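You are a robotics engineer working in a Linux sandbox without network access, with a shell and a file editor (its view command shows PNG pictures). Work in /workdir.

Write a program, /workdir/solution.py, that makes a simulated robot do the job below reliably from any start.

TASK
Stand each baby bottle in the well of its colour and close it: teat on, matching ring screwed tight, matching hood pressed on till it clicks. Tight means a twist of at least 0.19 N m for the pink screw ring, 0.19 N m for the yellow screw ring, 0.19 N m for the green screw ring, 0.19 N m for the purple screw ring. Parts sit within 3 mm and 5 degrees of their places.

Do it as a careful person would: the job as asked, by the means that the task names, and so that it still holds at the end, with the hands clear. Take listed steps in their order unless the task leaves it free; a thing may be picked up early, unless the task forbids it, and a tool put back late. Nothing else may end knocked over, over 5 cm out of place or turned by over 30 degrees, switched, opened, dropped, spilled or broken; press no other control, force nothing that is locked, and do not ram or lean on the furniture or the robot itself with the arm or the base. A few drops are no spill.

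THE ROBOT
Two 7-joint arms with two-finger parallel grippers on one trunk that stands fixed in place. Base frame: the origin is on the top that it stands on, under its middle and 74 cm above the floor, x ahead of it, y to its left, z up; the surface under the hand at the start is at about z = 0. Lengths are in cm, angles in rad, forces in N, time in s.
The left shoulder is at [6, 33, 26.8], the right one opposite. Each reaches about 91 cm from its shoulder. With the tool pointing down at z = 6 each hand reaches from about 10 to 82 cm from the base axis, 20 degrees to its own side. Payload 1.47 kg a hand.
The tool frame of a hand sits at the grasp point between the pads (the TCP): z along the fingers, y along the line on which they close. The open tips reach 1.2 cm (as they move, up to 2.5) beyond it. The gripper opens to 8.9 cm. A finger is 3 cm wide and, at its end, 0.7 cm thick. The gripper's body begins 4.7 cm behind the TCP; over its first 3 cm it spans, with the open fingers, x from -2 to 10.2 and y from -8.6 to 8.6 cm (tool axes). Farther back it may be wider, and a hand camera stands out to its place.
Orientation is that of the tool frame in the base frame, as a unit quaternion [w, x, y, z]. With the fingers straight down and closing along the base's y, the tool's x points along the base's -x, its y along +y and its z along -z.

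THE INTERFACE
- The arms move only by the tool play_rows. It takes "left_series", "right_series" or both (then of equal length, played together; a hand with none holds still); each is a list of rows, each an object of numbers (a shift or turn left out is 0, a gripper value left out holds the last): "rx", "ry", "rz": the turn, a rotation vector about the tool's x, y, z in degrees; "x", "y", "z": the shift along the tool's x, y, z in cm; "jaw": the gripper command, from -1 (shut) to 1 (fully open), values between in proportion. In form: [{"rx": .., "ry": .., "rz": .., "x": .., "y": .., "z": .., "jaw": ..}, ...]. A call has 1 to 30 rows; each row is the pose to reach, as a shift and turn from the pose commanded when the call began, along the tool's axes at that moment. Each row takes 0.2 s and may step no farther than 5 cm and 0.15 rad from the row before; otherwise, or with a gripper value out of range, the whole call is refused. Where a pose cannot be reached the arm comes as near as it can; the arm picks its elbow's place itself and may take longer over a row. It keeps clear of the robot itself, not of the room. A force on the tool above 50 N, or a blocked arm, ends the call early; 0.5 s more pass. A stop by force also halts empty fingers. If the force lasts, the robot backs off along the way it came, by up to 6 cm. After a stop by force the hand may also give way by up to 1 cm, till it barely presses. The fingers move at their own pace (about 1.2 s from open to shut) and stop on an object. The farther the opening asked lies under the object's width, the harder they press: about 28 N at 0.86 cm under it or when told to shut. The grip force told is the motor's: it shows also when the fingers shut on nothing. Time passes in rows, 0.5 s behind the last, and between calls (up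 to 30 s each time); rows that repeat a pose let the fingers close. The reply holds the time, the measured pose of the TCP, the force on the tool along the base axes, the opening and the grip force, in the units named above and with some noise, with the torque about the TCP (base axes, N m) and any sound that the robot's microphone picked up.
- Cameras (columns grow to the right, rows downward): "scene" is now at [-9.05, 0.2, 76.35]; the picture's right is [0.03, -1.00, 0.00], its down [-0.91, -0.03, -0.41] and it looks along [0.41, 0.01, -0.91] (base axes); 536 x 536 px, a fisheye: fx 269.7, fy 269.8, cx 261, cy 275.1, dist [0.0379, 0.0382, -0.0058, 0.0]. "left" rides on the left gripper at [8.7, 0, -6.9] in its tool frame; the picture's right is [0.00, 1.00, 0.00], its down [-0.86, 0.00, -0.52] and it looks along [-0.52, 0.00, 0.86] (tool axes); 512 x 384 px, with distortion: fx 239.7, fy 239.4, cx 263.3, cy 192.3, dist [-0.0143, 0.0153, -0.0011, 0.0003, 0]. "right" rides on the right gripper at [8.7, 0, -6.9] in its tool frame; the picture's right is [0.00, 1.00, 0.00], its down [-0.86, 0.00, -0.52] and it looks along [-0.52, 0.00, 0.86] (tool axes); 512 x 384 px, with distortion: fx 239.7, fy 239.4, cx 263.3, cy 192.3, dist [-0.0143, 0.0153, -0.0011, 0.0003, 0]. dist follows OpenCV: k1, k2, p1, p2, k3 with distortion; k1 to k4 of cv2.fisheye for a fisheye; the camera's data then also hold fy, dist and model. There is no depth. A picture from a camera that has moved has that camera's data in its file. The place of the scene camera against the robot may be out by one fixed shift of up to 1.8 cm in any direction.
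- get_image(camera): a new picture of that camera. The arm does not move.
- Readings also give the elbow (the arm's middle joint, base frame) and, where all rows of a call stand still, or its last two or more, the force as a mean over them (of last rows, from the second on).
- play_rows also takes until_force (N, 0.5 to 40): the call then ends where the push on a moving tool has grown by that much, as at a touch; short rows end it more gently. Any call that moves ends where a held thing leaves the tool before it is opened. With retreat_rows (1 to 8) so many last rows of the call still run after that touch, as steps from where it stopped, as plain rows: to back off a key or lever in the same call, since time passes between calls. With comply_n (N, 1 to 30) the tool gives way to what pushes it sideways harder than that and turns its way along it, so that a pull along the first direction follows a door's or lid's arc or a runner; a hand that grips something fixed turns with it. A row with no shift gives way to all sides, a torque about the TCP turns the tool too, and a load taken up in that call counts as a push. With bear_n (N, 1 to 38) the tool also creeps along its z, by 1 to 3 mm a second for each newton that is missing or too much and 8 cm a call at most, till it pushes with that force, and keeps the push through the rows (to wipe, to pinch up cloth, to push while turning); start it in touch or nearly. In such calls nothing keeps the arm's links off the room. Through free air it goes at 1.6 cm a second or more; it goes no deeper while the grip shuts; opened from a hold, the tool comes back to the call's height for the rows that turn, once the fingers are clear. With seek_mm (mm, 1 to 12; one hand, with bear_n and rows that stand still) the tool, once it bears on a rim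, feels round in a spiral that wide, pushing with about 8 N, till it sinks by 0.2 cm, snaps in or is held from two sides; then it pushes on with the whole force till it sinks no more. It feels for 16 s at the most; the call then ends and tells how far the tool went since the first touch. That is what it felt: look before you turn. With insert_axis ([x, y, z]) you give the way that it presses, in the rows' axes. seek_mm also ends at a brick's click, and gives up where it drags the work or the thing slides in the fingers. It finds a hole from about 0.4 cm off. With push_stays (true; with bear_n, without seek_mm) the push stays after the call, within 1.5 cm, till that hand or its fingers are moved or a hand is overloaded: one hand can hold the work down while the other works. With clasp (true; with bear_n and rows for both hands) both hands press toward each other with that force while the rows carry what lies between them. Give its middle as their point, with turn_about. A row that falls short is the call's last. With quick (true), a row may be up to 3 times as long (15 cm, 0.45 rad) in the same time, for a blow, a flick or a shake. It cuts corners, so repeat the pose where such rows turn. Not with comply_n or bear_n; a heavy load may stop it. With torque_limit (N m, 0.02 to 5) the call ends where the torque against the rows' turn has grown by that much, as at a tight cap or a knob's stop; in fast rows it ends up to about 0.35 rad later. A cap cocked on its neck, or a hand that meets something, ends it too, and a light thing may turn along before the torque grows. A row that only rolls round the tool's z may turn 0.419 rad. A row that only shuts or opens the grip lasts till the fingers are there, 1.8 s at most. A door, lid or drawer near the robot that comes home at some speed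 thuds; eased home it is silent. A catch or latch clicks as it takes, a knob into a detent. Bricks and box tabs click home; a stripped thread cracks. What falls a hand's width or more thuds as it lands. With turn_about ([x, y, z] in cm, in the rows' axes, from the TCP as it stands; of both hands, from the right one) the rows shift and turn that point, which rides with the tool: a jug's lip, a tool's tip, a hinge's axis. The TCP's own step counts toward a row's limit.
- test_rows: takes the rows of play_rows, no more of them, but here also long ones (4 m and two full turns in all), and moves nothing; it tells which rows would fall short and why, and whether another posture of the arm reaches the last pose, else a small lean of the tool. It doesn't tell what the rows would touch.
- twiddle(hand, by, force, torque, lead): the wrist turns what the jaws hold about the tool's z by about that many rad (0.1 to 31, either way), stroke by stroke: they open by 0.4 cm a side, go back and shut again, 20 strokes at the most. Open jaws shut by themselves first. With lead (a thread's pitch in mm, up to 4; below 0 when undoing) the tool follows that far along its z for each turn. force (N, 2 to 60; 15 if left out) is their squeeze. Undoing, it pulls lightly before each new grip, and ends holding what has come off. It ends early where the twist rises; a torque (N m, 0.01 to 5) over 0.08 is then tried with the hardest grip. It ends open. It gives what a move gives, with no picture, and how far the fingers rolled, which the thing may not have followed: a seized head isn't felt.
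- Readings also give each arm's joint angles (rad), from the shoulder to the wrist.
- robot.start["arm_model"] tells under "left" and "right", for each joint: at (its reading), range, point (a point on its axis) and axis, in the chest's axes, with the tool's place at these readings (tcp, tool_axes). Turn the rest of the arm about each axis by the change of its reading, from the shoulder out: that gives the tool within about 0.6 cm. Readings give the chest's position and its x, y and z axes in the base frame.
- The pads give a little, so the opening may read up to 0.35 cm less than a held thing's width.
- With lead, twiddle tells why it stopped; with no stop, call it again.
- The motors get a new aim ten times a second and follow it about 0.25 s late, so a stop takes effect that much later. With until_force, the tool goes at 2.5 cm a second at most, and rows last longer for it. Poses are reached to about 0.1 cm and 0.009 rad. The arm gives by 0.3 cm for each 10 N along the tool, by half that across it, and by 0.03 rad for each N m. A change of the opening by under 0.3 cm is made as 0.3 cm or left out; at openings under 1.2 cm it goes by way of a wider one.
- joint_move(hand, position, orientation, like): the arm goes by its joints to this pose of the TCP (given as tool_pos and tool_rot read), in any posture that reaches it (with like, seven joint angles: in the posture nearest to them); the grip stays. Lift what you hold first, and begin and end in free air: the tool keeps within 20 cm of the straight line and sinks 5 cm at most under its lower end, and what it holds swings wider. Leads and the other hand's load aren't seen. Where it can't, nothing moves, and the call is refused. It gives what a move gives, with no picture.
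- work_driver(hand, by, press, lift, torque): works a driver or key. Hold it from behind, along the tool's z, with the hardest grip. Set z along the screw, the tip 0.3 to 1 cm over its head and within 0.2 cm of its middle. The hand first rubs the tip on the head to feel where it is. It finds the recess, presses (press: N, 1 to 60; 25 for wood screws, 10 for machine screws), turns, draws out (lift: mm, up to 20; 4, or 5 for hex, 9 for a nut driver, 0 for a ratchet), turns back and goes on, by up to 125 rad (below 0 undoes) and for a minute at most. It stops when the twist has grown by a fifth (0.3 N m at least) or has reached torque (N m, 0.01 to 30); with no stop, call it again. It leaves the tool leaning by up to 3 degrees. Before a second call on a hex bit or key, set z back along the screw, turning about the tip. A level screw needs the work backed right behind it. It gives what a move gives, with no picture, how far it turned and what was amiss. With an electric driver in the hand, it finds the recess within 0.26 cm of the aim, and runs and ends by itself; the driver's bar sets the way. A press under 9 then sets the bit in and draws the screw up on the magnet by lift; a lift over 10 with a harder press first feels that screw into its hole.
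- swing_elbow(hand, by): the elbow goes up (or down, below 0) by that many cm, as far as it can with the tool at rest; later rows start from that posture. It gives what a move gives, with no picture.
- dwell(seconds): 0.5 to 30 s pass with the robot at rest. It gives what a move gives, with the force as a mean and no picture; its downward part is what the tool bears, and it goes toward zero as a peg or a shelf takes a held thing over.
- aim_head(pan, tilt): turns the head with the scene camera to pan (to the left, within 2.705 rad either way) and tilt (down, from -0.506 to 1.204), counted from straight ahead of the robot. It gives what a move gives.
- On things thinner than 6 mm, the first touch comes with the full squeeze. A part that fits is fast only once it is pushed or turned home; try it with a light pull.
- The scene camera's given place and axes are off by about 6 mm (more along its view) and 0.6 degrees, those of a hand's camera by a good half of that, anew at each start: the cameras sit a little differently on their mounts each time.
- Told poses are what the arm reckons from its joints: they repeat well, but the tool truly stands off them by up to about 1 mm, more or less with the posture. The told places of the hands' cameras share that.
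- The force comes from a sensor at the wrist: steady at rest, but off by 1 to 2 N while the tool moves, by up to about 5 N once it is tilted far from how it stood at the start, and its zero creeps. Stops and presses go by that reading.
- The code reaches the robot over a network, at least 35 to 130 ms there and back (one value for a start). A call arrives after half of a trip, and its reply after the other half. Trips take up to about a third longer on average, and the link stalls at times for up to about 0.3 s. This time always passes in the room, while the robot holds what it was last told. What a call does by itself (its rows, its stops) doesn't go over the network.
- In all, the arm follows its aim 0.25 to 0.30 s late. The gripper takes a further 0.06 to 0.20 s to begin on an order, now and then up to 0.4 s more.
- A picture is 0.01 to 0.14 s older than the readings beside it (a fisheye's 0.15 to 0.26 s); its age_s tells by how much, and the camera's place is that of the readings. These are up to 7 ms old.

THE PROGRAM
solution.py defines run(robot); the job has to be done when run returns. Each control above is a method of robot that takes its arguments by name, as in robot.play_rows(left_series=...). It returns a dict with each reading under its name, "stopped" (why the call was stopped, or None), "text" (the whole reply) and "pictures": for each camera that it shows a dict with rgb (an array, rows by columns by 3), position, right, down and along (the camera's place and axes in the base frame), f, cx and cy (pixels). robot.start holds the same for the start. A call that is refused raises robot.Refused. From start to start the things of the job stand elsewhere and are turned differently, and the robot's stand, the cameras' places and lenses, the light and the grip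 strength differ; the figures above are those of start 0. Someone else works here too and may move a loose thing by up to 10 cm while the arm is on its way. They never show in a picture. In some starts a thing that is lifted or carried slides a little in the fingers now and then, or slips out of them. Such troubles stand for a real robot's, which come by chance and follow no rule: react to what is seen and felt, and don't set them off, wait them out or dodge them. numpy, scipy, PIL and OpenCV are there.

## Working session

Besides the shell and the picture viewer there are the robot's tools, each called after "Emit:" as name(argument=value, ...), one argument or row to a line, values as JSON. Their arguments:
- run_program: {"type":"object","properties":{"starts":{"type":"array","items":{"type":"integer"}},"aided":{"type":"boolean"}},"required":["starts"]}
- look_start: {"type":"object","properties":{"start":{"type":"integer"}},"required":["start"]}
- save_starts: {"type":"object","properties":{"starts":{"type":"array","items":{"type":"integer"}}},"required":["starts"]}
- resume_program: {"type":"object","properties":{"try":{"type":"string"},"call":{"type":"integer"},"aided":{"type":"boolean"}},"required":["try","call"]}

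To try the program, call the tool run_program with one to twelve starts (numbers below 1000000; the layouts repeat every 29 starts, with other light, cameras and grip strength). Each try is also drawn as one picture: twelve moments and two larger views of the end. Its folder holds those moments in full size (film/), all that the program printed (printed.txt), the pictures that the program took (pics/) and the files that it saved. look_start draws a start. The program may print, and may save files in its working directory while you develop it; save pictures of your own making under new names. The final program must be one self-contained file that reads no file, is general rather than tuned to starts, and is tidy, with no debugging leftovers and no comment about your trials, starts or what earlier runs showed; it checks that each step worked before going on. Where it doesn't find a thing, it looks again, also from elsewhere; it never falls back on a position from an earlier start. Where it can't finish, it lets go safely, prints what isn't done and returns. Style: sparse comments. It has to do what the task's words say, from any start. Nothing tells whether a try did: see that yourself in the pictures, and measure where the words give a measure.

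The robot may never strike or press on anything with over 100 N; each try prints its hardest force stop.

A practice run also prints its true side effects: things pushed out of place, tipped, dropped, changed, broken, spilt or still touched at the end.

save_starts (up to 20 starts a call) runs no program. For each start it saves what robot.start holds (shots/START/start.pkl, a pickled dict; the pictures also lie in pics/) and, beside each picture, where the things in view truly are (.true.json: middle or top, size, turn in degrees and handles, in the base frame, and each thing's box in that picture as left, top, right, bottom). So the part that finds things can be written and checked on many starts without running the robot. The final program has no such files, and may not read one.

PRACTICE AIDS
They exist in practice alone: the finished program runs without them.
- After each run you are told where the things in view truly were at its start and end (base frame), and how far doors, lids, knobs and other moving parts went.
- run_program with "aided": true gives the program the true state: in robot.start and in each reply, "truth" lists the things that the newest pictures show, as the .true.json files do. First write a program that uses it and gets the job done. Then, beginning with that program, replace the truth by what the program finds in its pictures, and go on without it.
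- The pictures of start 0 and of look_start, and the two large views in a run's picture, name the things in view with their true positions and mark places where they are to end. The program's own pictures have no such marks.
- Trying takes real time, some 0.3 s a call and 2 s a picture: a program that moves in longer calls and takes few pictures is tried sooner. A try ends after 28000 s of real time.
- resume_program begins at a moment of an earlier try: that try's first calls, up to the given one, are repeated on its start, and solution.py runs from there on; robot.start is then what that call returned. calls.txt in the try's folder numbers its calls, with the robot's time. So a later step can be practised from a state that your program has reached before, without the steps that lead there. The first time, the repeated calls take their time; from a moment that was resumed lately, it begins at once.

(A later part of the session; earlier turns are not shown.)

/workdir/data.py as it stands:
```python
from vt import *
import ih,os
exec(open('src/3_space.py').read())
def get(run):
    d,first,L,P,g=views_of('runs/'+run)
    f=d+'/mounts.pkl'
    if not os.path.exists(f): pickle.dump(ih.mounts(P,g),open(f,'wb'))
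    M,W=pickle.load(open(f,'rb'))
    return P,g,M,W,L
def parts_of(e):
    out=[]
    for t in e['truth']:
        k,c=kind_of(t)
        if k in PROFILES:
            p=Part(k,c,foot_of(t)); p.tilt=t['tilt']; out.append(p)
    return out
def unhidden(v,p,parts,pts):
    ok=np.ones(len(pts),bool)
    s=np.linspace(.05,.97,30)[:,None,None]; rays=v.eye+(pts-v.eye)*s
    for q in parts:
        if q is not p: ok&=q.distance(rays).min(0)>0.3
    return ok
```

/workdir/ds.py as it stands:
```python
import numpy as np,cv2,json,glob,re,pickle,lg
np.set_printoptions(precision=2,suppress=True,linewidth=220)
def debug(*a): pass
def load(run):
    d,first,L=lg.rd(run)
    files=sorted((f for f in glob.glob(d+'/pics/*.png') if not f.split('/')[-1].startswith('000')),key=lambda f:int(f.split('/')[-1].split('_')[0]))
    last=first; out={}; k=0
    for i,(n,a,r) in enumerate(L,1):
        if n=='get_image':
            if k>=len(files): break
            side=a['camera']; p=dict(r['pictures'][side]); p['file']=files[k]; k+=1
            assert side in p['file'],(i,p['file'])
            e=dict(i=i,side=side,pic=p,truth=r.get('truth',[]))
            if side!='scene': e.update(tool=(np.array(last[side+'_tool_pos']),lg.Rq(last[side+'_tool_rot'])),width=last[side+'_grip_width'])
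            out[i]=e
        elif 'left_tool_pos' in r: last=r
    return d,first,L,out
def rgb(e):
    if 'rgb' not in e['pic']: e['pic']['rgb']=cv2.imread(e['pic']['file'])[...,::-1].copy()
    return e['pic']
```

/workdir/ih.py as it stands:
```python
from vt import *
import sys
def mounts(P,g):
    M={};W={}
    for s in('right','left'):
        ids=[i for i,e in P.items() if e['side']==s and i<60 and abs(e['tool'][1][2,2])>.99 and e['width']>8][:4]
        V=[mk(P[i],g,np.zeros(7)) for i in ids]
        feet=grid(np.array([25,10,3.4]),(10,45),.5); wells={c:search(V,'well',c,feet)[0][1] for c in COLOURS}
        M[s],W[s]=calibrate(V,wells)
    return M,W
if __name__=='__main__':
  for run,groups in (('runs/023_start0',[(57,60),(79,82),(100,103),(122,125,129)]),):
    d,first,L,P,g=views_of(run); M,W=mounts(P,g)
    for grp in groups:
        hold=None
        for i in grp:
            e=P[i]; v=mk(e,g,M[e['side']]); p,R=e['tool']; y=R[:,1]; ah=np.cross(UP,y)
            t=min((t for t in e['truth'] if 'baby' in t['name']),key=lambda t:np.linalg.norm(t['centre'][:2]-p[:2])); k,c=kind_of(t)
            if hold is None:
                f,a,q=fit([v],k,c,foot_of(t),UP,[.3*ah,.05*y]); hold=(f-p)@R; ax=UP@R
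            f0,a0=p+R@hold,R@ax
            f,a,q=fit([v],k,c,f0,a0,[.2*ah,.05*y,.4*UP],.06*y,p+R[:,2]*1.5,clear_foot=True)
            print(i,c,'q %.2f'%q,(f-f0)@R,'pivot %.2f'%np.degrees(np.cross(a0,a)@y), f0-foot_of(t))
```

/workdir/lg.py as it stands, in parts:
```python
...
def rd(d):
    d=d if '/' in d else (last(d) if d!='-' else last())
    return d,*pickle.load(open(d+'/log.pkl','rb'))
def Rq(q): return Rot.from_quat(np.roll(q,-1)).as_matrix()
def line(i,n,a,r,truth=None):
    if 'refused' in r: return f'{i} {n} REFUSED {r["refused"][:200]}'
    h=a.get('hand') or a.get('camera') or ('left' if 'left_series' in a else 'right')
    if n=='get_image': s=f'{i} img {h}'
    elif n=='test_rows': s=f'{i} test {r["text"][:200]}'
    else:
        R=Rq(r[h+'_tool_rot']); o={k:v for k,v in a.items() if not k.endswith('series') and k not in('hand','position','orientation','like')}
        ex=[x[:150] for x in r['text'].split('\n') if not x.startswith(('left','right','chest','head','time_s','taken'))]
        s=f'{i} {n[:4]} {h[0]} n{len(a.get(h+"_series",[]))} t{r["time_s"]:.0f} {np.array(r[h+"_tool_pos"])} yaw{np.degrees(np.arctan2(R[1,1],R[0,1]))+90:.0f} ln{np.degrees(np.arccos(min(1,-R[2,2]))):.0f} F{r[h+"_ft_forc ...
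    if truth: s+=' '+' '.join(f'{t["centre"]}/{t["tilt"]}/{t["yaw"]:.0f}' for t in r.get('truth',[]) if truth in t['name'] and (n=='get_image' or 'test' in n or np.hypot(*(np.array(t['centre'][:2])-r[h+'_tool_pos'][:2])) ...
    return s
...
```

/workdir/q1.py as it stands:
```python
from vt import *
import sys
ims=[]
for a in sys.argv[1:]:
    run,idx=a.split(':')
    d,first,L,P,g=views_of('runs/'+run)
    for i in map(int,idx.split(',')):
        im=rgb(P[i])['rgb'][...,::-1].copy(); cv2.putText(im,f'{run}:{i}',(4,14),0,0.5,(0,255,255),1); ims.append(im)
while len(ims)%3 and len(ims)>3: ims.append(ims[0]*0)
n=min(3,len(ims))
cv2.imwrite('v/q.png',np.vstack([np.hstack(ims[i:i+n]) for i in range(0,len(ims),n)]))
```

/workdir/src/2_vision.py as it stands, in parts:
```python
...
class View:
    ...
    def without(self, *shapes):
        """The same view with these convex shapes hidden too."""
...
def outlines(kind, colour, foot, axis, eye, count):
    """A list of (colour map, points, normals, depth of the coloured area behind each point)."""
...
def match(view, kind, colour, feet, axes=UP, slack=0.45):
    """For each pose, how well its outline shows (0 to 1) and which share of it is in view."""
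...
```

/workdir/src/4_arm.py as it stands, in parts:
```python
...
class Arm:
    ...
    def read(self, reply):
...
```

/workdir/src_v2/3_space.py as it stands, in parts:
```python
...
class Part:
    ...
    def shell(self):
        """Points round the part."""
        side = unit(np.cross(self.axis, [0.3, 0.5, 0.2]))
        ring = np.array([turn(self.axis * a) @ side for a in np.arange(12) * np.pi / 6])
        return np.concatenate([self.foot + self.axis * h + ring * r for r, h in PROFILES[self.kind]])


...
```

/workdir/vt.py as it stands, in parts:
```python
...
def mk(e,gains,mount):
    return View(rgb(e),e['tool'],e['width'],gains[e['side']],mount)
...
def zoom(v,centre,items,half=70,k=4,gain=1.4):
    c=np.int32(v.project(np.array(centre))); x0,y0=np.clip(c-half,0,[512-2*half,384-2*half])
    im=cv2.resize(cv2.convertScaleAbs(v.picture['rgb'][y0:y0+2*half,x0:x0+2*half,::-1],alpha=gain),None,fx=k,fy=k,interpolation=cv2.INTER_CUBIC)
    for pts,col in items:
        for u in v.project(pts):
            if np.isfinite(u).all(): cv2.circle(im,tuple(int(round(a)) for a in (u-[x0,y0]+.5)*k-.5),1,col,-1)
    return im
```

```bash
cd /workdir; cat > q5.py <<'EOF'
from lg import *
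import glob,re
for d in sorted(glob.glob('runs/029*'))+sorted(glob.glob('runs/028*')):
    _,first,L=rd(d)
    for x in open(d+'/notes.txt'):
        m=re.match(r'\[(\d+)\] put (\w+) hood',x)
        if not m: continue
        i=int(m[1]); c=m[2]; h='left' if 'left_series' in L[i-1][1] else 'right'
        def T(k,n):
            t=[t for t in L[k-1][2].get('truth',[]) if t['name'].startswith(c) and n in t['name']]
            return (np.array(t[0]['centre']),t[0]['tilt']) if t else (np.full(3,np.nan),-1)
        R=Rq(L[i-1][2][h+'_tool_rot']); ac=R[:,1]; ah=np.cross([0,0,1],ac)
        o=T(i-1,'hood')[0]-T(i-1,'ring')[0]
        o1=T(i,'hood')[0]-T(i,'ring')[0]
        dp=np.array(L[i][2][h+'_tool_pos'])-L[i-1][2][h+'_tool_pos']
        rad=np.array(L[i-1][2][h+'_tool_pos'])-[6,33 if h=='left' else -33,0]; rad[2]=0; r=np.linalg.norm(rad); rad/=r
        print(d[5:],c[:3],i,f'ln{np.degrees(np.arccos(-R[2,2])):.0f} r{r:.0f} ah.rad{ah@rad:+.1f} off ah{o1@ah:+.2f} ac{o1@ac:+.2f} z{o1[2]:.1f} t{T(i,"hood")[1]}| F',L[i][2][h+'_ft_force'],f'dp rad{dp@rad:+.2f} z{dp[2]:.2f}', 'z',round((T(i+1,'hood')[0]-T(i+1,'ring')[0])[2],1),'t',T(i+1,'hood')[1],T(i+1,'ring')[1],'snap' in L[i][2]['text'],bool(L[i][2]['stopped']))
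EOF
python3 q5.py
```

```text
029_start15 pin 549 ln7 r22 ah.rad+1.0 off ah+0.31 ac+0.06 z3.2 t1| F [-0.9, 1.0, 19.4] dp rad+0.32 z-0.43 z 2.9 t 8 0 False False
029_start15 yel 580 ln1 r19 ah.rad+0.7 off ah+0.08 ac-0.08 z3.3 t1| F [-2.1, -0.9, 14.0] dp rad+0.23 z-0.65 z 2.6 t 2 2 True False
029_start15 gre 601 ln1 r20 ah.rad+0.9 off ah+0.10 ac+0.02 z3.3 t1| F [0.2, 1.8, 17.2] dp rad+0.22 z-0.42 z 2.9 t 6 0 False False
029_start15 pur 632 ln1 r25 ah.rad+0.8 off ah+0.20 ac+0.01 z3.2 t0| F [-2.7, 1.9, 15.9] dp rad+0.20 z-0.52 z 2.6 t 2 2 True False
029_start2 pin 458 ln15 r50 ah.rad-0.0 off ah+0.16 ac+0.16 z3.2 t0| F [-0.5, -2.0, 17.4] dp rad+0.12 z-0.25 z 3.1 t 2 0 False False
029_start2 yel 489 ln1 r35 ah.rad-0.1 off ah+0.00 ac+0.02 z2.7 t1| F [0.1, 0.4, 1.7] dp rad+0.08 z-0.12 z 2.6 t 1 1 True True
029_start2 gre 511 ln15 r35 ah.rad+1.0 off ah+0.21 ac+0.11 z3.2 t0| F [-0.1, 0.2, 2.1] dp rad+0.08 z-0.52 z 2.6 t 1 1 True True
029_start2 pur 531 ln1 r28 ah.rad+0.7 off ah+0.20 ac-0.19 z3.2 t0| F [-3.0, -2.2, 16.7] dp rad+0.07 z-0.56 z 2.6 t 1 1 True False
029_start3 pin 393 ln21 r50 ah.rad-0.3 off ah+0.22 ac-0.05 z3.1 t0| F [-2.5, -0.4, 13.0] dp rad+0.10 z-0.60 z 2.6 t 1 1 True False
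029_start3 gre 413 ln7 r34 ah.rad+1.0 off ah+0.21 ac+0.09 z3.2 t0| F [-3.3, -1.8, 16.5] dp rad+0.25 z-0.49 z 2.6 t 1 1 True False
029_start3 pur 434 ln0 r27 ah.rad+1.0 off ah+0.14 ac-0.01 z3.2 t0| F [-2.0, -0.9, 14.9] dp rad+0.29 z-0.57 z 2.6 t 2 2 True False
029_start4 pin 444 ln15 r20 ah.rad+1.0 off ah+0.10 ac+0.01 z3.2 t4| F [-0.3, 0.4, 1.5] dp rad+0.17 z-0.52 z 2.6 t 1 1 True True
029_start4 yel 465 ln1 r21 ah.rad+0.9 off ah+0.14 ac-0.01 z3.1 t1| F [-2.9, 0.7, 16.1] dp rad+0.20 z-0.52 z 2.6 t 1 1 True False
029_start4 gre 488 ln1 r52 ah.rad+1.0 off ah+0.19 ac+0.15 z3.1 t0| F [-1.4, -1.7, 13.9] dp rad+0.16 z-0.57 z 2.6 t 1 1 True False
029_start4 pur 510 ln1 r44 ah.rad+0.6 off ah+0.00 ac-0.00 z2.8 t1| F [-1.3, -3.0, 19.0] dp rad+0.36 z-0.30 z 2.6 t 1 1 True False
029_start6 pin 415 ln1 r22 ah.rad+0.8 off ah+0.20 ac+0.04 z3.1 t0| F [-1.0, 1.2, 14.5] dp rad+0.24 z-0.57 z 2.6 t 2 2 True False
029_start6 gre 437 ln1 r34 ah.rad+0.1 off ah+0.09 ac+0.05 z3.2 t1| F [-0.1, 0.2, -0.5] dp rad+0.04 z-0.45 z 2.7 t 1 1 True True
029_start6 pur 458 ln15 r41 ah.rad+0.5 off ah+0.20 ac+0.09 z3.1 t0| F [0.0, 2.9, 18.2] dp rad+0.26 z-0.36 z 2.9 t 7 1 False False
029_start8 pin 447 ln0 r41 ah.rad+0.0 off ah+0.14 ac+0.02 z3.1 t0| F [-2.2, -4.3, 15.8] dp rad+0.15 z-0.54 z 2.6 t 1 1 True False
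029_start8 yel 471 ln1 r43 ah.rad+1.0 off ah+0.14 ac-0.03 z3.3 t1| F [0.4, -0.5, 13.8] dp rad+0.40 z-0.52 z 2.7 t 5 2 False False
029_start8 pur 555 ln1 r59 ah.rad+0.0 off ah+0.16 ac-0.14 z3.1 t1| F [-0.6, 1.7, 17.5] dp rad+0.16 z-0.18 z 3.1 t 2 0 False False
028_start0 pur 1216 ln1 r27 ah.rad-0.1 off ah+0.08 ac+0.07 z2.7 t1| F [-0.8, 0.8, -1.0] dp rad+0.09 z-0.19 z 2.6 t 0 0 True True
028_start1 pin 750 ln1 r21 ah.rad+0.7 off ah+0.16 ac-0.15 z3.2 t1| F [-1.6, -1.0, 12.1] dp rad+0.18 z-0.69 z 2.6 t 2 1 True False
028_start1 gre 999 ln1 r43 ah.rad+1.0 off ah+0.06 ac+0.08 z2.7 t1| F [-0.6, -0.9, 0.7] dp rad+0.34 z-0.17 z 2.6 t 1 1 True True
```

```bash
cd /workdir; cat q4.py; cat vt.py | head -50
```

```text
from data import *
E=[]
for r in sorted(glob.glob('runs/02[89]_start*')):
    try: P,g,M,W,L=get(r[5:])
    except Exception as ex: print(r,'fail'); continue
    N=open(r+'/notes.txt').read()
    for m in re.finditer(r'\[(\d+)\] in hand (\w+) ring .*foot \[(.*)\]\n\[\d+\] seat bottle .*\] \[(.*)\]',N):
        i=int(m[1]); e=P[i]; v=mk(e,g,M[e['side']]); ring=np.array(m[3].split(),float); bot=np.array(m[4].split(),float)
        if ring[2]<15: continue
        T={p.kind:p for p in parts_of(e) if np.linalg.norm((p.foot-ring)[:2])<2}
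        if not {'teat','ring','bottle'}<=set(T): continue
        v2=v.without(Part('ring',m[2],ring).shell())
        f,_,q=fit([v2],'teat',None,np.r_[bot[:2],11.9],UP,.15*LEVEL)
        y=e['tool'][1][:,1]; ah=np.cross(UP,y); B=np.c_[ah,y][:2]
        tr=(T['ring'].foot-T['teat'].foot)[:2]; tb=(T['ring'].foot-T['bottle'].foot)[:2]
        E.append((*(((ring-f)[:2]-tr)@B),*(((ring-bot)[:2]-tr)@B),*(((ring-bot)[:2]-tb)@B),*(tb-tr),q,m[2]=='yellow'))
E=np.array(E); print(len(E)); print('ring-teat by teat | by bottle | ring-bottle | teat off | q')
for s in(E[E[:,-1]==0],E[E[:,-1]==1]): print(s.mean(0)); print(s.std(0))
from ds import *
exec(open('src/1_base.py').read()+open('src/2_vision.py').read())
from mont import mont
def views_of(run):
    d,first,L,P=load(run)
    gains={}
    for s in('left','right'):
        p=dict(first['pictures'][s]); p['rgb']=cv2.imread(f'{d}/pics/000_{s}.png')[...,::-1].copy(); gains[s]=white_gains([p])
    return d,first,L,P,gains
def mk(e,gains,mount):
    return View(rgb(e),e['tool'],e['width'],gains[e['side']],mount)
def kind_of(t):
    w=t['name'].split()
    return w[-1],(None if w[-1]=='teat' else w[0])
def foot_of(t): return np.array([*t['centre'][:2],t['foot_top_z'][0]])
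def zoom(v,centre,items,half=70,k=4,gain=1.4):
    c=np.int32(v.project(np.array(centre))); x0,y0=np.clip(c-half,0,[512-2*half,384-2*half])
    im=cv2.resize(cv2.convertScaleAbs(v.picture['rgb'][y0:y0+2*half,x0:x0+2*half,::-1],alpha=gain),None,fx=k,fy=k,interpolation=cv2.INTER_CUBIC)
    for pts,col in items:
        for u in v.project(pts):
            if np.isfinite(u).all(): cv2.circle(im,tuple(int(round(a)) for a in (u-[x0,y0]+.5)*k-.5),1,col,-1)
    return im
```

```bash
cd /workdir; cat > q6.py <<'EOF'
from data import *
E=[];IM=[]
for r in sorted(glob.glob('runs/02[89]_start*')):
    try: P,g,M,W,L=get(r[5:])
    except Exception as ex: print(r,'fail'); continue
    N=open(r+'/notes.txt').read()
    for m in re.finditer(r'\[(\d+)\] in hand (\w+) hood .*foot \[(.*)\]\n\[\d+\] seat bottle .*\] \[(.*)\]',N):
        i=int(m[1]); e=P[i]; v=mk(e,g,M[e['side']]); hood=np.array(m[3].split(),float); bot=np.array(m[4].split(),float)
        if hood[2]<15: continue
        T={p.kind:p for p in parts_of(e) if np.linalg.norm((p.foot-hood)[:2])<2}
        if not {'teat','ring','hood'}<=set(T): continue
        v2=v.without(Part('hood',m[2],hood).shell())
        f,_,q=fit([v2],'ring',m[2],np.r_[bot[:2],11.3],UP,.15*LEVEL)
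        f2,_,q2=fit([v2],'teat',None,np.r_[bot[:2],11.9],UP,.15*LEVEL)
        y=e['tool'][1][:,1]; ah=np.cross(UP,y); B=np.c_[ah,y][:2]
        E.append((*((hood-T['hood'].foot)[:2]@B),*((bot-T['ring'].foot)[:2]@B),*((f-T['ring'].foot)[:2]@B),*((f2-T['ring'].foot)[:2]@B),q,q2,hood[2]-T['hood'].foot[2],T['ring'].foot[2]))
        print(r[5:],i,m[2][:3],np.array(E[-1]))
        if len(IM)<6 and i%3==0: IM.append(zoom(v,hood-UP*2,[(outlines('ring',m[2],f[None],UP,v.eye,64)[0][1][0],(0,0,255)),(outlines('hood',m[2],hood[None],UP,v.eye,64)[0][1][0],(0,255,0))],half=110,k=2))
E=np.array(E); print(len(E)); print('hood | bottle | ring | teat')
print(E.mean(0)); print(E.std(0))
for k in(2,4,6): d=E[:,:2]-E[:,k:k+2]; print(d.mean(0),d.std(0))
cv2.imwrite('v/q.png',np.vstack([np.hstack(IM[:3]),np.hstack(IM[3:6])]))
EOF
python3 q6.py
```

```text
028_start0 1214 pur [-0.1   0.06  0.01  0.14  0.06  0.16 -0.68  0.05  0.86  0.73 -0.04 11.2 ]
028_start1 748 pin [-0.23 -0.04 -0.06 -0.09  0.01 -0.08 -0.73 -0.03  0.88  0.85 -0.08 11.2 ]
028_start1 997 gre [ 0.01  0.06  0.11  0.13  0.18  0.04 -0.43  0.15  0.86  0.76 -0.16 11.2 ]
029_start15 547 pin [-0.22  0.01  0.01  0.09  0.17  0.01 -0.7   0.06  0.83  0.82 -0.09 11.2 ]
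029_start15 578 yel [-0.23  0.04 -0.06 -0.01  0.   -0.04  0.02  0.55  0.71  0.29  0.04 11.2 ]
029_start15 599 gre [-0.13  0.03 -0.04 -0.03  0.01 -0.04 -0.62 -0.04  0.86  0.82 -0.07 11.2 ]
029_start15 630 pur [-0.2   0.03  0.   -0.04  0.04 -0.03 -0.61 -0.03  0.83  0.81 -0.18 11.2 ]
029_start2 456 pin [-0.29 -0.02 -0.07  0.01  0.07 -0.   -0.67  0.    0.96  1.   -0.09 11.2 ]
029_start2 487 yel [-0.09 -0.09  0.02  0.04  0.07 -0.    0.06  0.59  0.74  0.22  0.01 11.2 ]
029_start2 509 gre [-0.16 -0.02  0.08  0.04  0.2  -0.02 -0.49  0.04  1.    1.   -0.12 11.2 ]
029_start2 529 pur [-0.13  0.03  0.04 -0.05  0.12 -0.06 -0.59 -0.01  0.86  0.71 -0.15 11.2 ]
029_start3 391 pin [-0.18  0.06  0.04  0.15  0.15  0.16 -0.7   0.08  0.93  1.   -0.04 11.2 ]
029_start3 411 gre [-0.27  0.03 -0.09  0.08 -0.01  0.01 -0.73  0.06  0.98  0.9  -0.01 11.2 ]
029_start3 432 pur [-0.25  0.01 -0.1   0.11 -0.09  0.1  -0.76  0.11  0.9   0.79  0.01 11.2 ]
029_start4 442 pin [-0.06  0.01  0.05 -0.05  0.25 -0.06 -0.55 -0.07  0.94  1.   -0.02 11.2 ]
029_start4 463 yel [-0.12 -0.11 -0.03 -0.06  0.09 -0.03  0.09  0.57  0.72  0.33 -0.07 11.2 ]
029_start4 486 gre [-0.13 -0.04 -0.01 -0.    0.04 -0.08 -0.66 -0.01  0.8   0.81 -0.07 11.2 ]
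029_start4 508 pur [-0.17  0.   -0.03  0.04  0.04  0.01 -0.67  0.07  0.88  0.68 -0.02 11.2 ]
029_start6 413 pin [-0.21 -0.02 -0.03 -0.05  0.05 -0.07 -0.71 -0.02  0.81  0.73 -0.05 11.2 ]
029_start6 435 gre [-0.09 -0.04  0.02 -0.01  0.1  -0.08 -0.55  0.06  0.84  0.71  0.02 11.2 ]
029_start6 456 pur [-0.13 -0.02 -0.02  0.    0.12  0.   -0.67 -0.08  0.96  1.   -0.02 11.2 ]
029_start8 445 pin [-0.23 -0.03 -0.09 -0.   -0.02  0.05 -0.7   0.03  0.86  0.79 -0.07 11.2 ]
029_start8 468 yel [-0.19 -0.04  0.02 -0.03  0.11 -0.02  0.14  0.58  0.78  0.33  0.01 11.2 ]
029_start8 553 pur [-0.21 -0.03 -0.06 -0.12  0.01 -0.12 -0.73 -0.07  0.84  0.78 -0.06 11.2 ]
24
hood | bottle | ring | teat
[-0.17 -0.01 -0.01  0.01  0.07 -0.01 -0.53  0.11  0.86  0.74 -0.05 11.2 ]
[0.07 0.04 0.05 0.07 0.08 0.07 0.28 0.22 0.08 0.23 0.06 0.  ]
[-0.16 -0.02] [0.05 0.06]
[-0.24  0.  ] [0.07 0.06]
[ 0.36 -0.12] [0.27 0.24]
```

View /workdir/v/q.png

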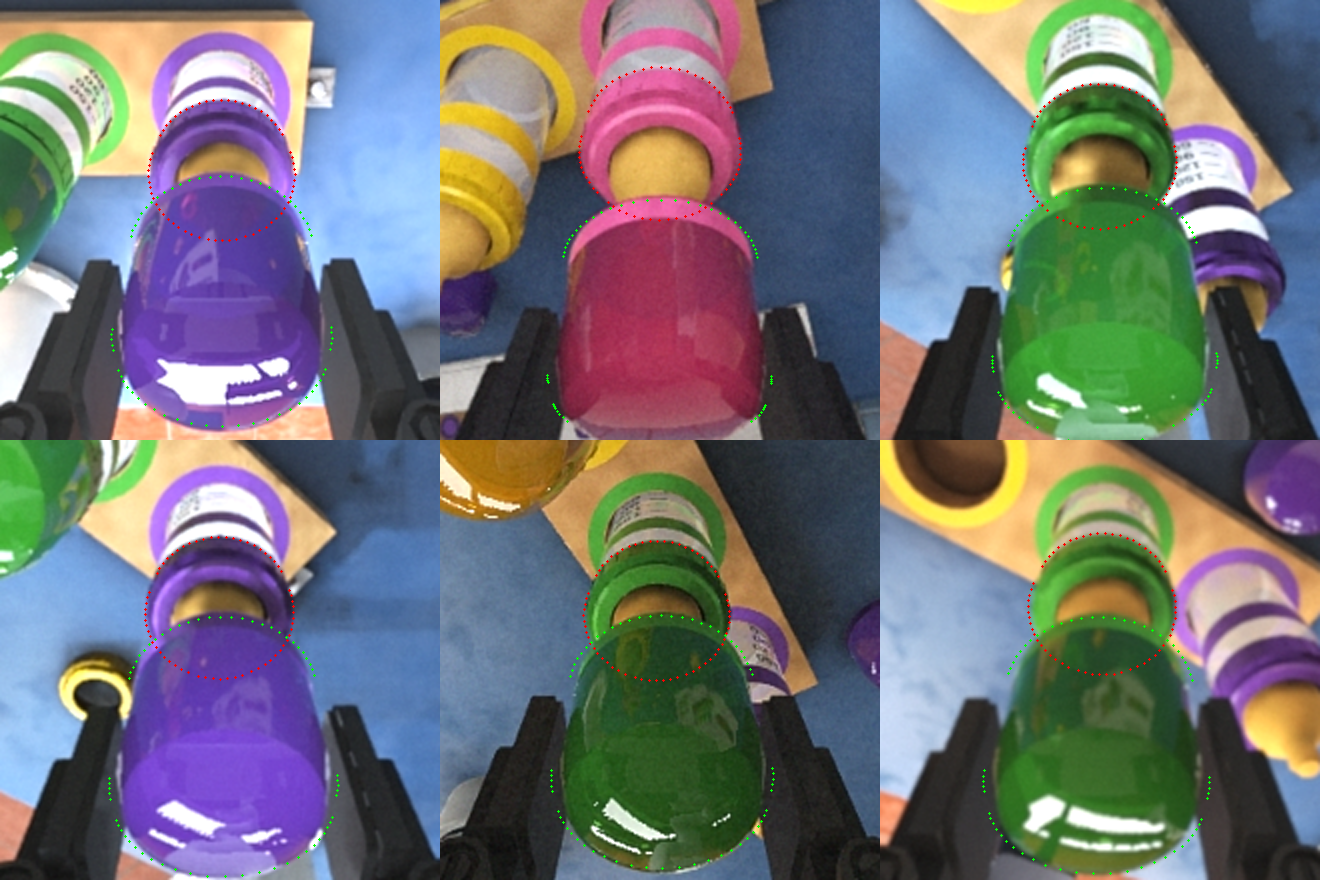

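```bash
cd /workdir; cat > q7.py <<'EOF'
from data import *
E=[]
for r in sorted(glob.glob('runs/02[89]_start*')):
    try: P,g,M,W,L=get(r[5:])
    except Exception as ex: print(r,'fail'); continue
    N=open(r+'/notes.txt').read()
    for m in re.finditer(r'\[(\d+)\] in hand (\w+) hood .*foot \[(.*)\]\n(\[\d+\] seat bottle .*\] \[(.*)\])?',N):
        i=int(m[1]); e=P[i]; v=mk(e,g,M[e['side']]); hood=np.array(m[3].split(),float)
        T={p.kind:p for p in parts_of(e) if np.linalg.norm((p.foot-hood)[:2])<2}
        if 'hood' not in T: continue
        pos,R=e['tool']; y=R[:,1]; ah=np.cross(UP,y); B=np.c_[ah,y,UP]
        row=[hood[2]>10,e['width']]
        for k,bul in((0,0),(1,0),(1,.5),(1,1)):
            s=1-e['width']/5.4
            sq=np.eye(3)-np.outer(y,y)*s*k+np.outer(ah,ah)*s*bul
            sh,pv=([.3*ah,.05*y],()) if hood[2]<10 else ([.2*ah,.05*y,.2*UP],.03*y)
            f,a,q=fit([v],'hood',m[2],hood,UP,sh,pv,pos+R[:,2]*1.5,sq)
            d=(f-T['hood'].foot)@B; row+=[d[0],d[2],q]
        E.append(row)
E=np.array(E)
for s in(E[E[:,0]==0],E[E[:,0]==1]): print(len(s)); print(s.mean(0)); print(s.std(0))
EOF
python3 q7.py; grep -h "in hand.*hood" runs/029_start4/notes.txt
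```

```text
25
[ 0.    4.95 -0.11  0.    0.87 -0.05 -0.    0.97 -0.11 -0.    0.98 -0.16 -0.    0.98]
[0.   0.06 0.11 0.   0.09 0.11 0.   0.04 0.11 0.   0.03 0.1  0.   0.02]
27
[ 1.    5.   -0.14 -0.05  0.77  0.03  0.06  0.81 -0.05  0.    0.81 -0.13 -0.05  0.79]
[0.   0.18 0.22 0.13 0.1  0.16 0.1  0.12 0.19 0.11 0.11 0.21 0.13 0.12]
[439] in hand pink hood quality 0.86 shift [-0.03  0.02  0.01] pivot 0.00 foot [19.09 44.54 -0.  ]
[442] in hand pink hood quality 0.88 shift [-0.05  0.01  0.04] pivot -0.78 foot [25.14 33.39 17.38]
[460] in hand yellow hood quality 0.91 shift [-0.07  0.   -0.  ] pivot 0.00 foot [44.73 51.39  0.  ]
[463] in hand yellow hood quality 0.67 shift [-0.09  0.01  0.02] pivot -0.91 foot [25.11 24.36 17.33]
[483] in hand green hood quality 0.87 shift [-0.08 -0.01  0.  ] pivot 0.00 foot [ 36.74 -30.51   0.  ]
[486] in hand green hood quality 0.78 shift [-0.06 -0.01  0.05] pivot -0.76 foot [25.2  15.61 17.43]
[505] in hand purple hood quality 0.82 shift [ 0.02 -0.    0.  ] pivot 0.00 foot [34.7   1.24  0.  ]
[508] in hand purple hood quality 0.82 shift [-0.06 -0.   -0.01] pivot -0.76 foot [24.93  6.57 17.48]
```

```bash
cd /workdir; cat > q8.py <<'EOF'
import glob,re,numpy as np,collections,sys
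np.set_printoptions(precision=2,suppress=True,linewidth=200)
S=collections.defaultdict(list)
for r in sorted(glob.glob(sys.argv[1])):
    last=None
    for x in open(r+'/notes.txt'):
        m=re.match(r'\[(\d+)\] put (\w+ )?(\w+) ',x)
        if m: last=(m[3],(m[2] or '').strip())
        if '] screw ' in x: last=('tight',last[1])
        m=re.match(r'\[(\d+)\] check \(\[(.*)\], \[(.*)\], (.*)\)',x)
        if m:
            a=np.array(m[3].split(),float); S[last[0]+('Y' if last[1]=='yellow' else '')].append((np.degrees(np.hypot(*a[:2])),float(m[4])))
        m=re.match(r'\[(\d+)\] in hand (.*) quality (.*) shift \[(.*)\] pivot (.*) foot',x)
        if m and (np.abs(np.array(m[4].split(),float)).max()>.25 or abs(float(m[5]))>2.5 or float(m[3])<.5): print(r[5:],x.strip()[:140])
for k,v in S.items():
    v=np.array(v); print(k,len(v),'tilt',np.percentile(v[:,0],[50,90,100]),'q',np.percentile(v[:,1],[0,10,50]))
EOF
python3 q8.py 'runs/02[89]*'; python3 lg.py runs/029_start15 354 357 | cut -c1-420; grep -n "locate yellow bottle" runs/029_start[36]/notes.txt | head
```

```text
028_start0 [66] in hand pink bottle quality 0.83 shift [-0.8  -0.02 -0.27] pivot -5.64 foot [24.34 12.75  1.1 ]
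028_start0 [90] in hand yellow bottle quality 0.74 shift [-0.72  0.   -0.22] pivot -5.10 foot [24.51  3.89  1.08]
028_start0 [112] in hand green bottle quality 0.96 shift [-0.61  0.01 -0.23] pivot -4.41 foot [25.31 -3.91  0.75]
028_start0 [132] in hand purple bottle quality 0.91 shift [-0.74 -0.02 -0.3 ] pivot -5.31 foot [ 25.01 -12.53   1.03]
028_start1 [68] in hand pink bottle quality 0.93 shift [-0.83  0.01 -0.37] pivot -5.83 foot [25.28 22.62  1.12]
028_start1 [90] in hand yellow bottle quality 0.61 shift [-0.83 -0.01 -0.41] pivot -5.77 foot [25.29 15.21  1.3 ]
028_start1 [152] in hand green bottle quality 0.91 shift [-0.7   0.01 -0.2 ] pivot -4.79 foot [24.61  6.04  0.93]
028_start1 [175] in hand purple bottle quality 0.90 shift [-0.7  -0.03 -0.27] pivot -5.14 foot [25.73 -2.74  1.1 ]
028_start1 [218] in hand teat quality 0.49 shift [ 0.01 -0.05 -0.  ] pivot 0.00 foot [33.68 23.47  0.  ]
028_start1 [752] in hand pink hood quality 0.60 shift [ 0.11 -0.04 -0.33] pivot 0.83 foot [25.26 23.19 12.57]
028_start4 [75] in hand pink bottle quality 0.88 shift [-0.71  0.01 -0.26] pivot -5.11 foot [24.36 33.63  1.04]
029_start15 [380] in hand green ring quality 1.00 shift [-0.04 -0.03 -0.53] pivot -1.59 foot [26.11 -4.01  3.52]
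029_start2 [342] in hand green ring quality 0.97 shift [-0.   -0.02 -0.03] pivot 3.27 foot [25.18 -4.53 17.06]
029_start2 [346] in hand green ring quality 0.92 shift [ 0.01  0.   -0.03] pivot 2.94 foot [25.27 -4.69 17.04]
029_start2 [404] in hand purple ring quality 1.00 shift [-0.01 -0.    0.09] pivot 3.26 foot [ 25.06 -13.27  16.96]
029_start5 [166] in hand teat quality 0.49 shift [ 0.04 -0.04  0.  ] pivot 0.00 foot [31.88 20.12  0.  ]
bottle 30 tilt [0.57 1.15 1.62] q [0.54 0.62 0.72]
bottleY 8 tilt [0.69 0.95 1.28] q [0.53 0.54 0.56]
True 38 tilt [1.15 2.7  9.81] q [0.67 0.84 0.93]
ring 28 tilt [2.43 4.77 8.26] q [0.86 0.89 0.92]
tight 27 tilt [3.62 5.98 6.99] q [0.8  0.81 0.84]
ringY 7 tilt [2.56 3.74 4.72] q [0.7  0.76 0.83]
tightY 7 tilt [2.43 3.64 3.67] q [0.66 0.68 0.78]
hood 20 tilt [1.89 5.44 7.69] q [0.56 0.58 0.62]
hoodY 4 tilt [1.21 2.39 2.86] q [0.53 0.54 0.55]
354 img right
      [354] in hand green ring quality 0.93 shift [-0.01  0.04 -0.02] pivot -0.07 foot [25.21 25.83 17.49]
      [354] seat bottle green quality 0.79 shift [-0.05 -0.07  0.  ] [25.1  25.73  0.8 ]
355 play r n1 t574 [25.2  25.68 19.45] yaw120 ln0 F[0.6, 0.0, 0.0] Tz0.01 w5.36/27.7  
356 play r n23 t578 [25.13 25.76 18.46] yaw120 ln0 F[0.5, 0.6, 0.0] Tz0.0 w5.36/27.3 {'until_force': 4.0} 
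      [356] put green ring False high 4.12 off [0.   0.05 4.12] [0.5 0.6 0. ]
357 play r n1 t578 [25.13 25.7  19.47] yaw121 ln0 F[0.5, 0.1, 0.0] Tz0.0 w5.36/27.6  
runs/029_start3/notes.txt:234:[331] locate yellow bottle 12.00 score 0.03 quality 0.42 [27.94 26.36  0.  ]
runs/029_start6/notes.txt:61:[76] locate yellow bottle 1.50 score 0.07 quality 0.60 [42.41 48.36  0.  ]
runs/029_start6/notes.txt:62:[76] locate yellow bottle 13.00 score 0.07 quality 0.60 [42.41 48.36  0.  ]
runs/029_start6/notes.txt:91:[98] locate yellow bottle 1.50 score 0.08 quality 0.57 [42.42 48.37  0.  ]
runs/029_start6/notes.txt:92:[98] locate yellow bottle 13.00 score 0.07 quality 0.57 [42.42 48.37  0.  ]
```

```bash
cd /workdir; python3 - <<'EOF'
from lg import *
import glob,collections,re
C=collections.Counter()
for d in glob.glob('runs/029*'):
    _,f,L=rd(d)
    for i,(n,a,r) in enumerate(L,1):
        for x in r.get('text','').split('\n'):
            if 'as far as the arm' in x or 'short' in x and n!='test_rows': C[re.sub(r'[\d.]+','#',x)[:330]]+=1; last=(d,i,list(r.keys()))
for k,v in C.most_common(6): print(v,k)
print(last)
EOF
python3 q1.py 029_start3:70 029_start6:76
```

```text
5 right hand out of reach, approached as far as the arm can: row # (row #: the arm would meet the other arm; short by # cm and # rad)
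2 left hand out of reach, approached as far as the arm can: row # (row #: joint #, # at its end (# is at the shoulder); short by # cm and # rad)
1 left hand out of reach, approached as far as the arm can: row # (row #: the arm would meet the other arm; short by # cm and # rad)
('runs/029_start15', 371, ['stopped', 'text', 'time_s', 'left_tool_pos', 'left_tool_rot', 'left_ft_force', 'left_torque', 'left_grip_width', 'left_grip_force', 'left_joint angles', 'left_elbow', 'right_tool_pos', 'right_tool_rot', 'right_ft_force', 'right_torque', 'right_grip_width', 'right_grip_force', 'right_joint angles', 'right_elbow', 'right hand out of reach, approached as far as the arm can', "right joints allow a turn about the tool's z of", 'chest position', 'chest axes', 'head pan, tilt', 'truth', 'pictures', 'wall'])
```

View /workdir/v/q.png

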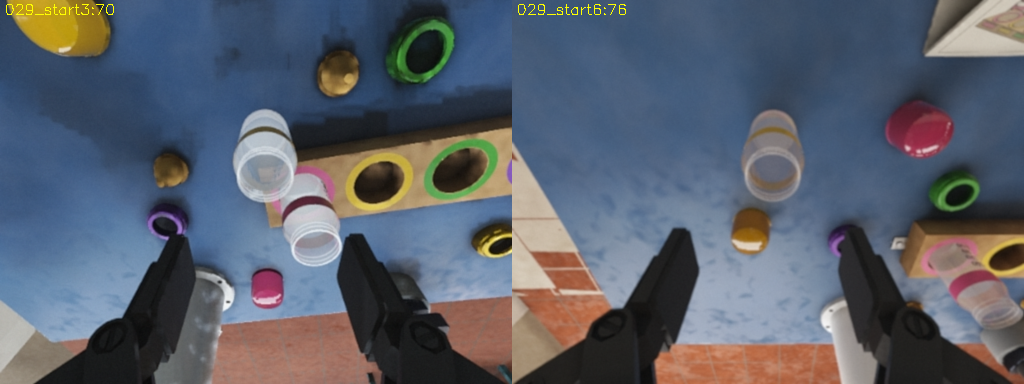

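```bash
cd /workdir; cat runs/029*/notes.txt | grep -E "\] found" | awk '{n=substr($1,2)+0; print (n<60?"first":"later"), $3, $NF}' | sort -k1,1 -k2,2 -k3,3n | awk '{k=$1" "$2; if(c[k]++<4) s[k]=s[k]" "$3} END{for(k in s) print k,c[k],s[k]}' | sort; echo; cat runs/029*/notes.txt | grep -E "rejected" | awk '{print $3, $NF}' | sort -k1,1 -k2,2nr | awk '{k=$1; if(c[k]++<6) s[k]=s[k]" "$2} END{for(k in s) print k,c[k],s[k]}'; cat ed.py; cp -r src src_v3
```

```text
first bottle 32  0.45 0.49 0.56 0.57
first hood 32  0.70 0.97 1.21 1.32
first ring 32  0.75 0.94 0.96 1.10
first teat 32  0.52 0.92 1.13 1.43
later bottle 16  0.11 0.23 0.28 0.30
later hood 40  0.24 0.25 0.27 0.40
later ring 30  0.46 0.46 0.55 0.57
later teat 24  0.55 0.55 1.00 1.01

ring 44  1.10 0.72 0.71 0.64 0.53 0.49
teat 25  0.50 0.39 0.38 0.28 0.24 0.19
hood 46  0.59 0.54 0.47 0.44 0.41 0.37
bottle 8  0.30 0.19 0.08 0.07 0.06 0.03
def sub(p,*pairs):
    p='/workdir/src/'+p; s=open(p).read()
    for a,b in pairs:
        assert s.count(a)==1,(p,a,s.count(a))
        s=s.replace(a,b)
    open(p,'w').write(s)
def between(p,a,b,new):
    p='/workdir/src/'+p; s=open(p).read(); i=s.index(a); j=s.index(b,i) if b else len(s); open(p,'w').write(s[:i]+new+s[j:])
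```

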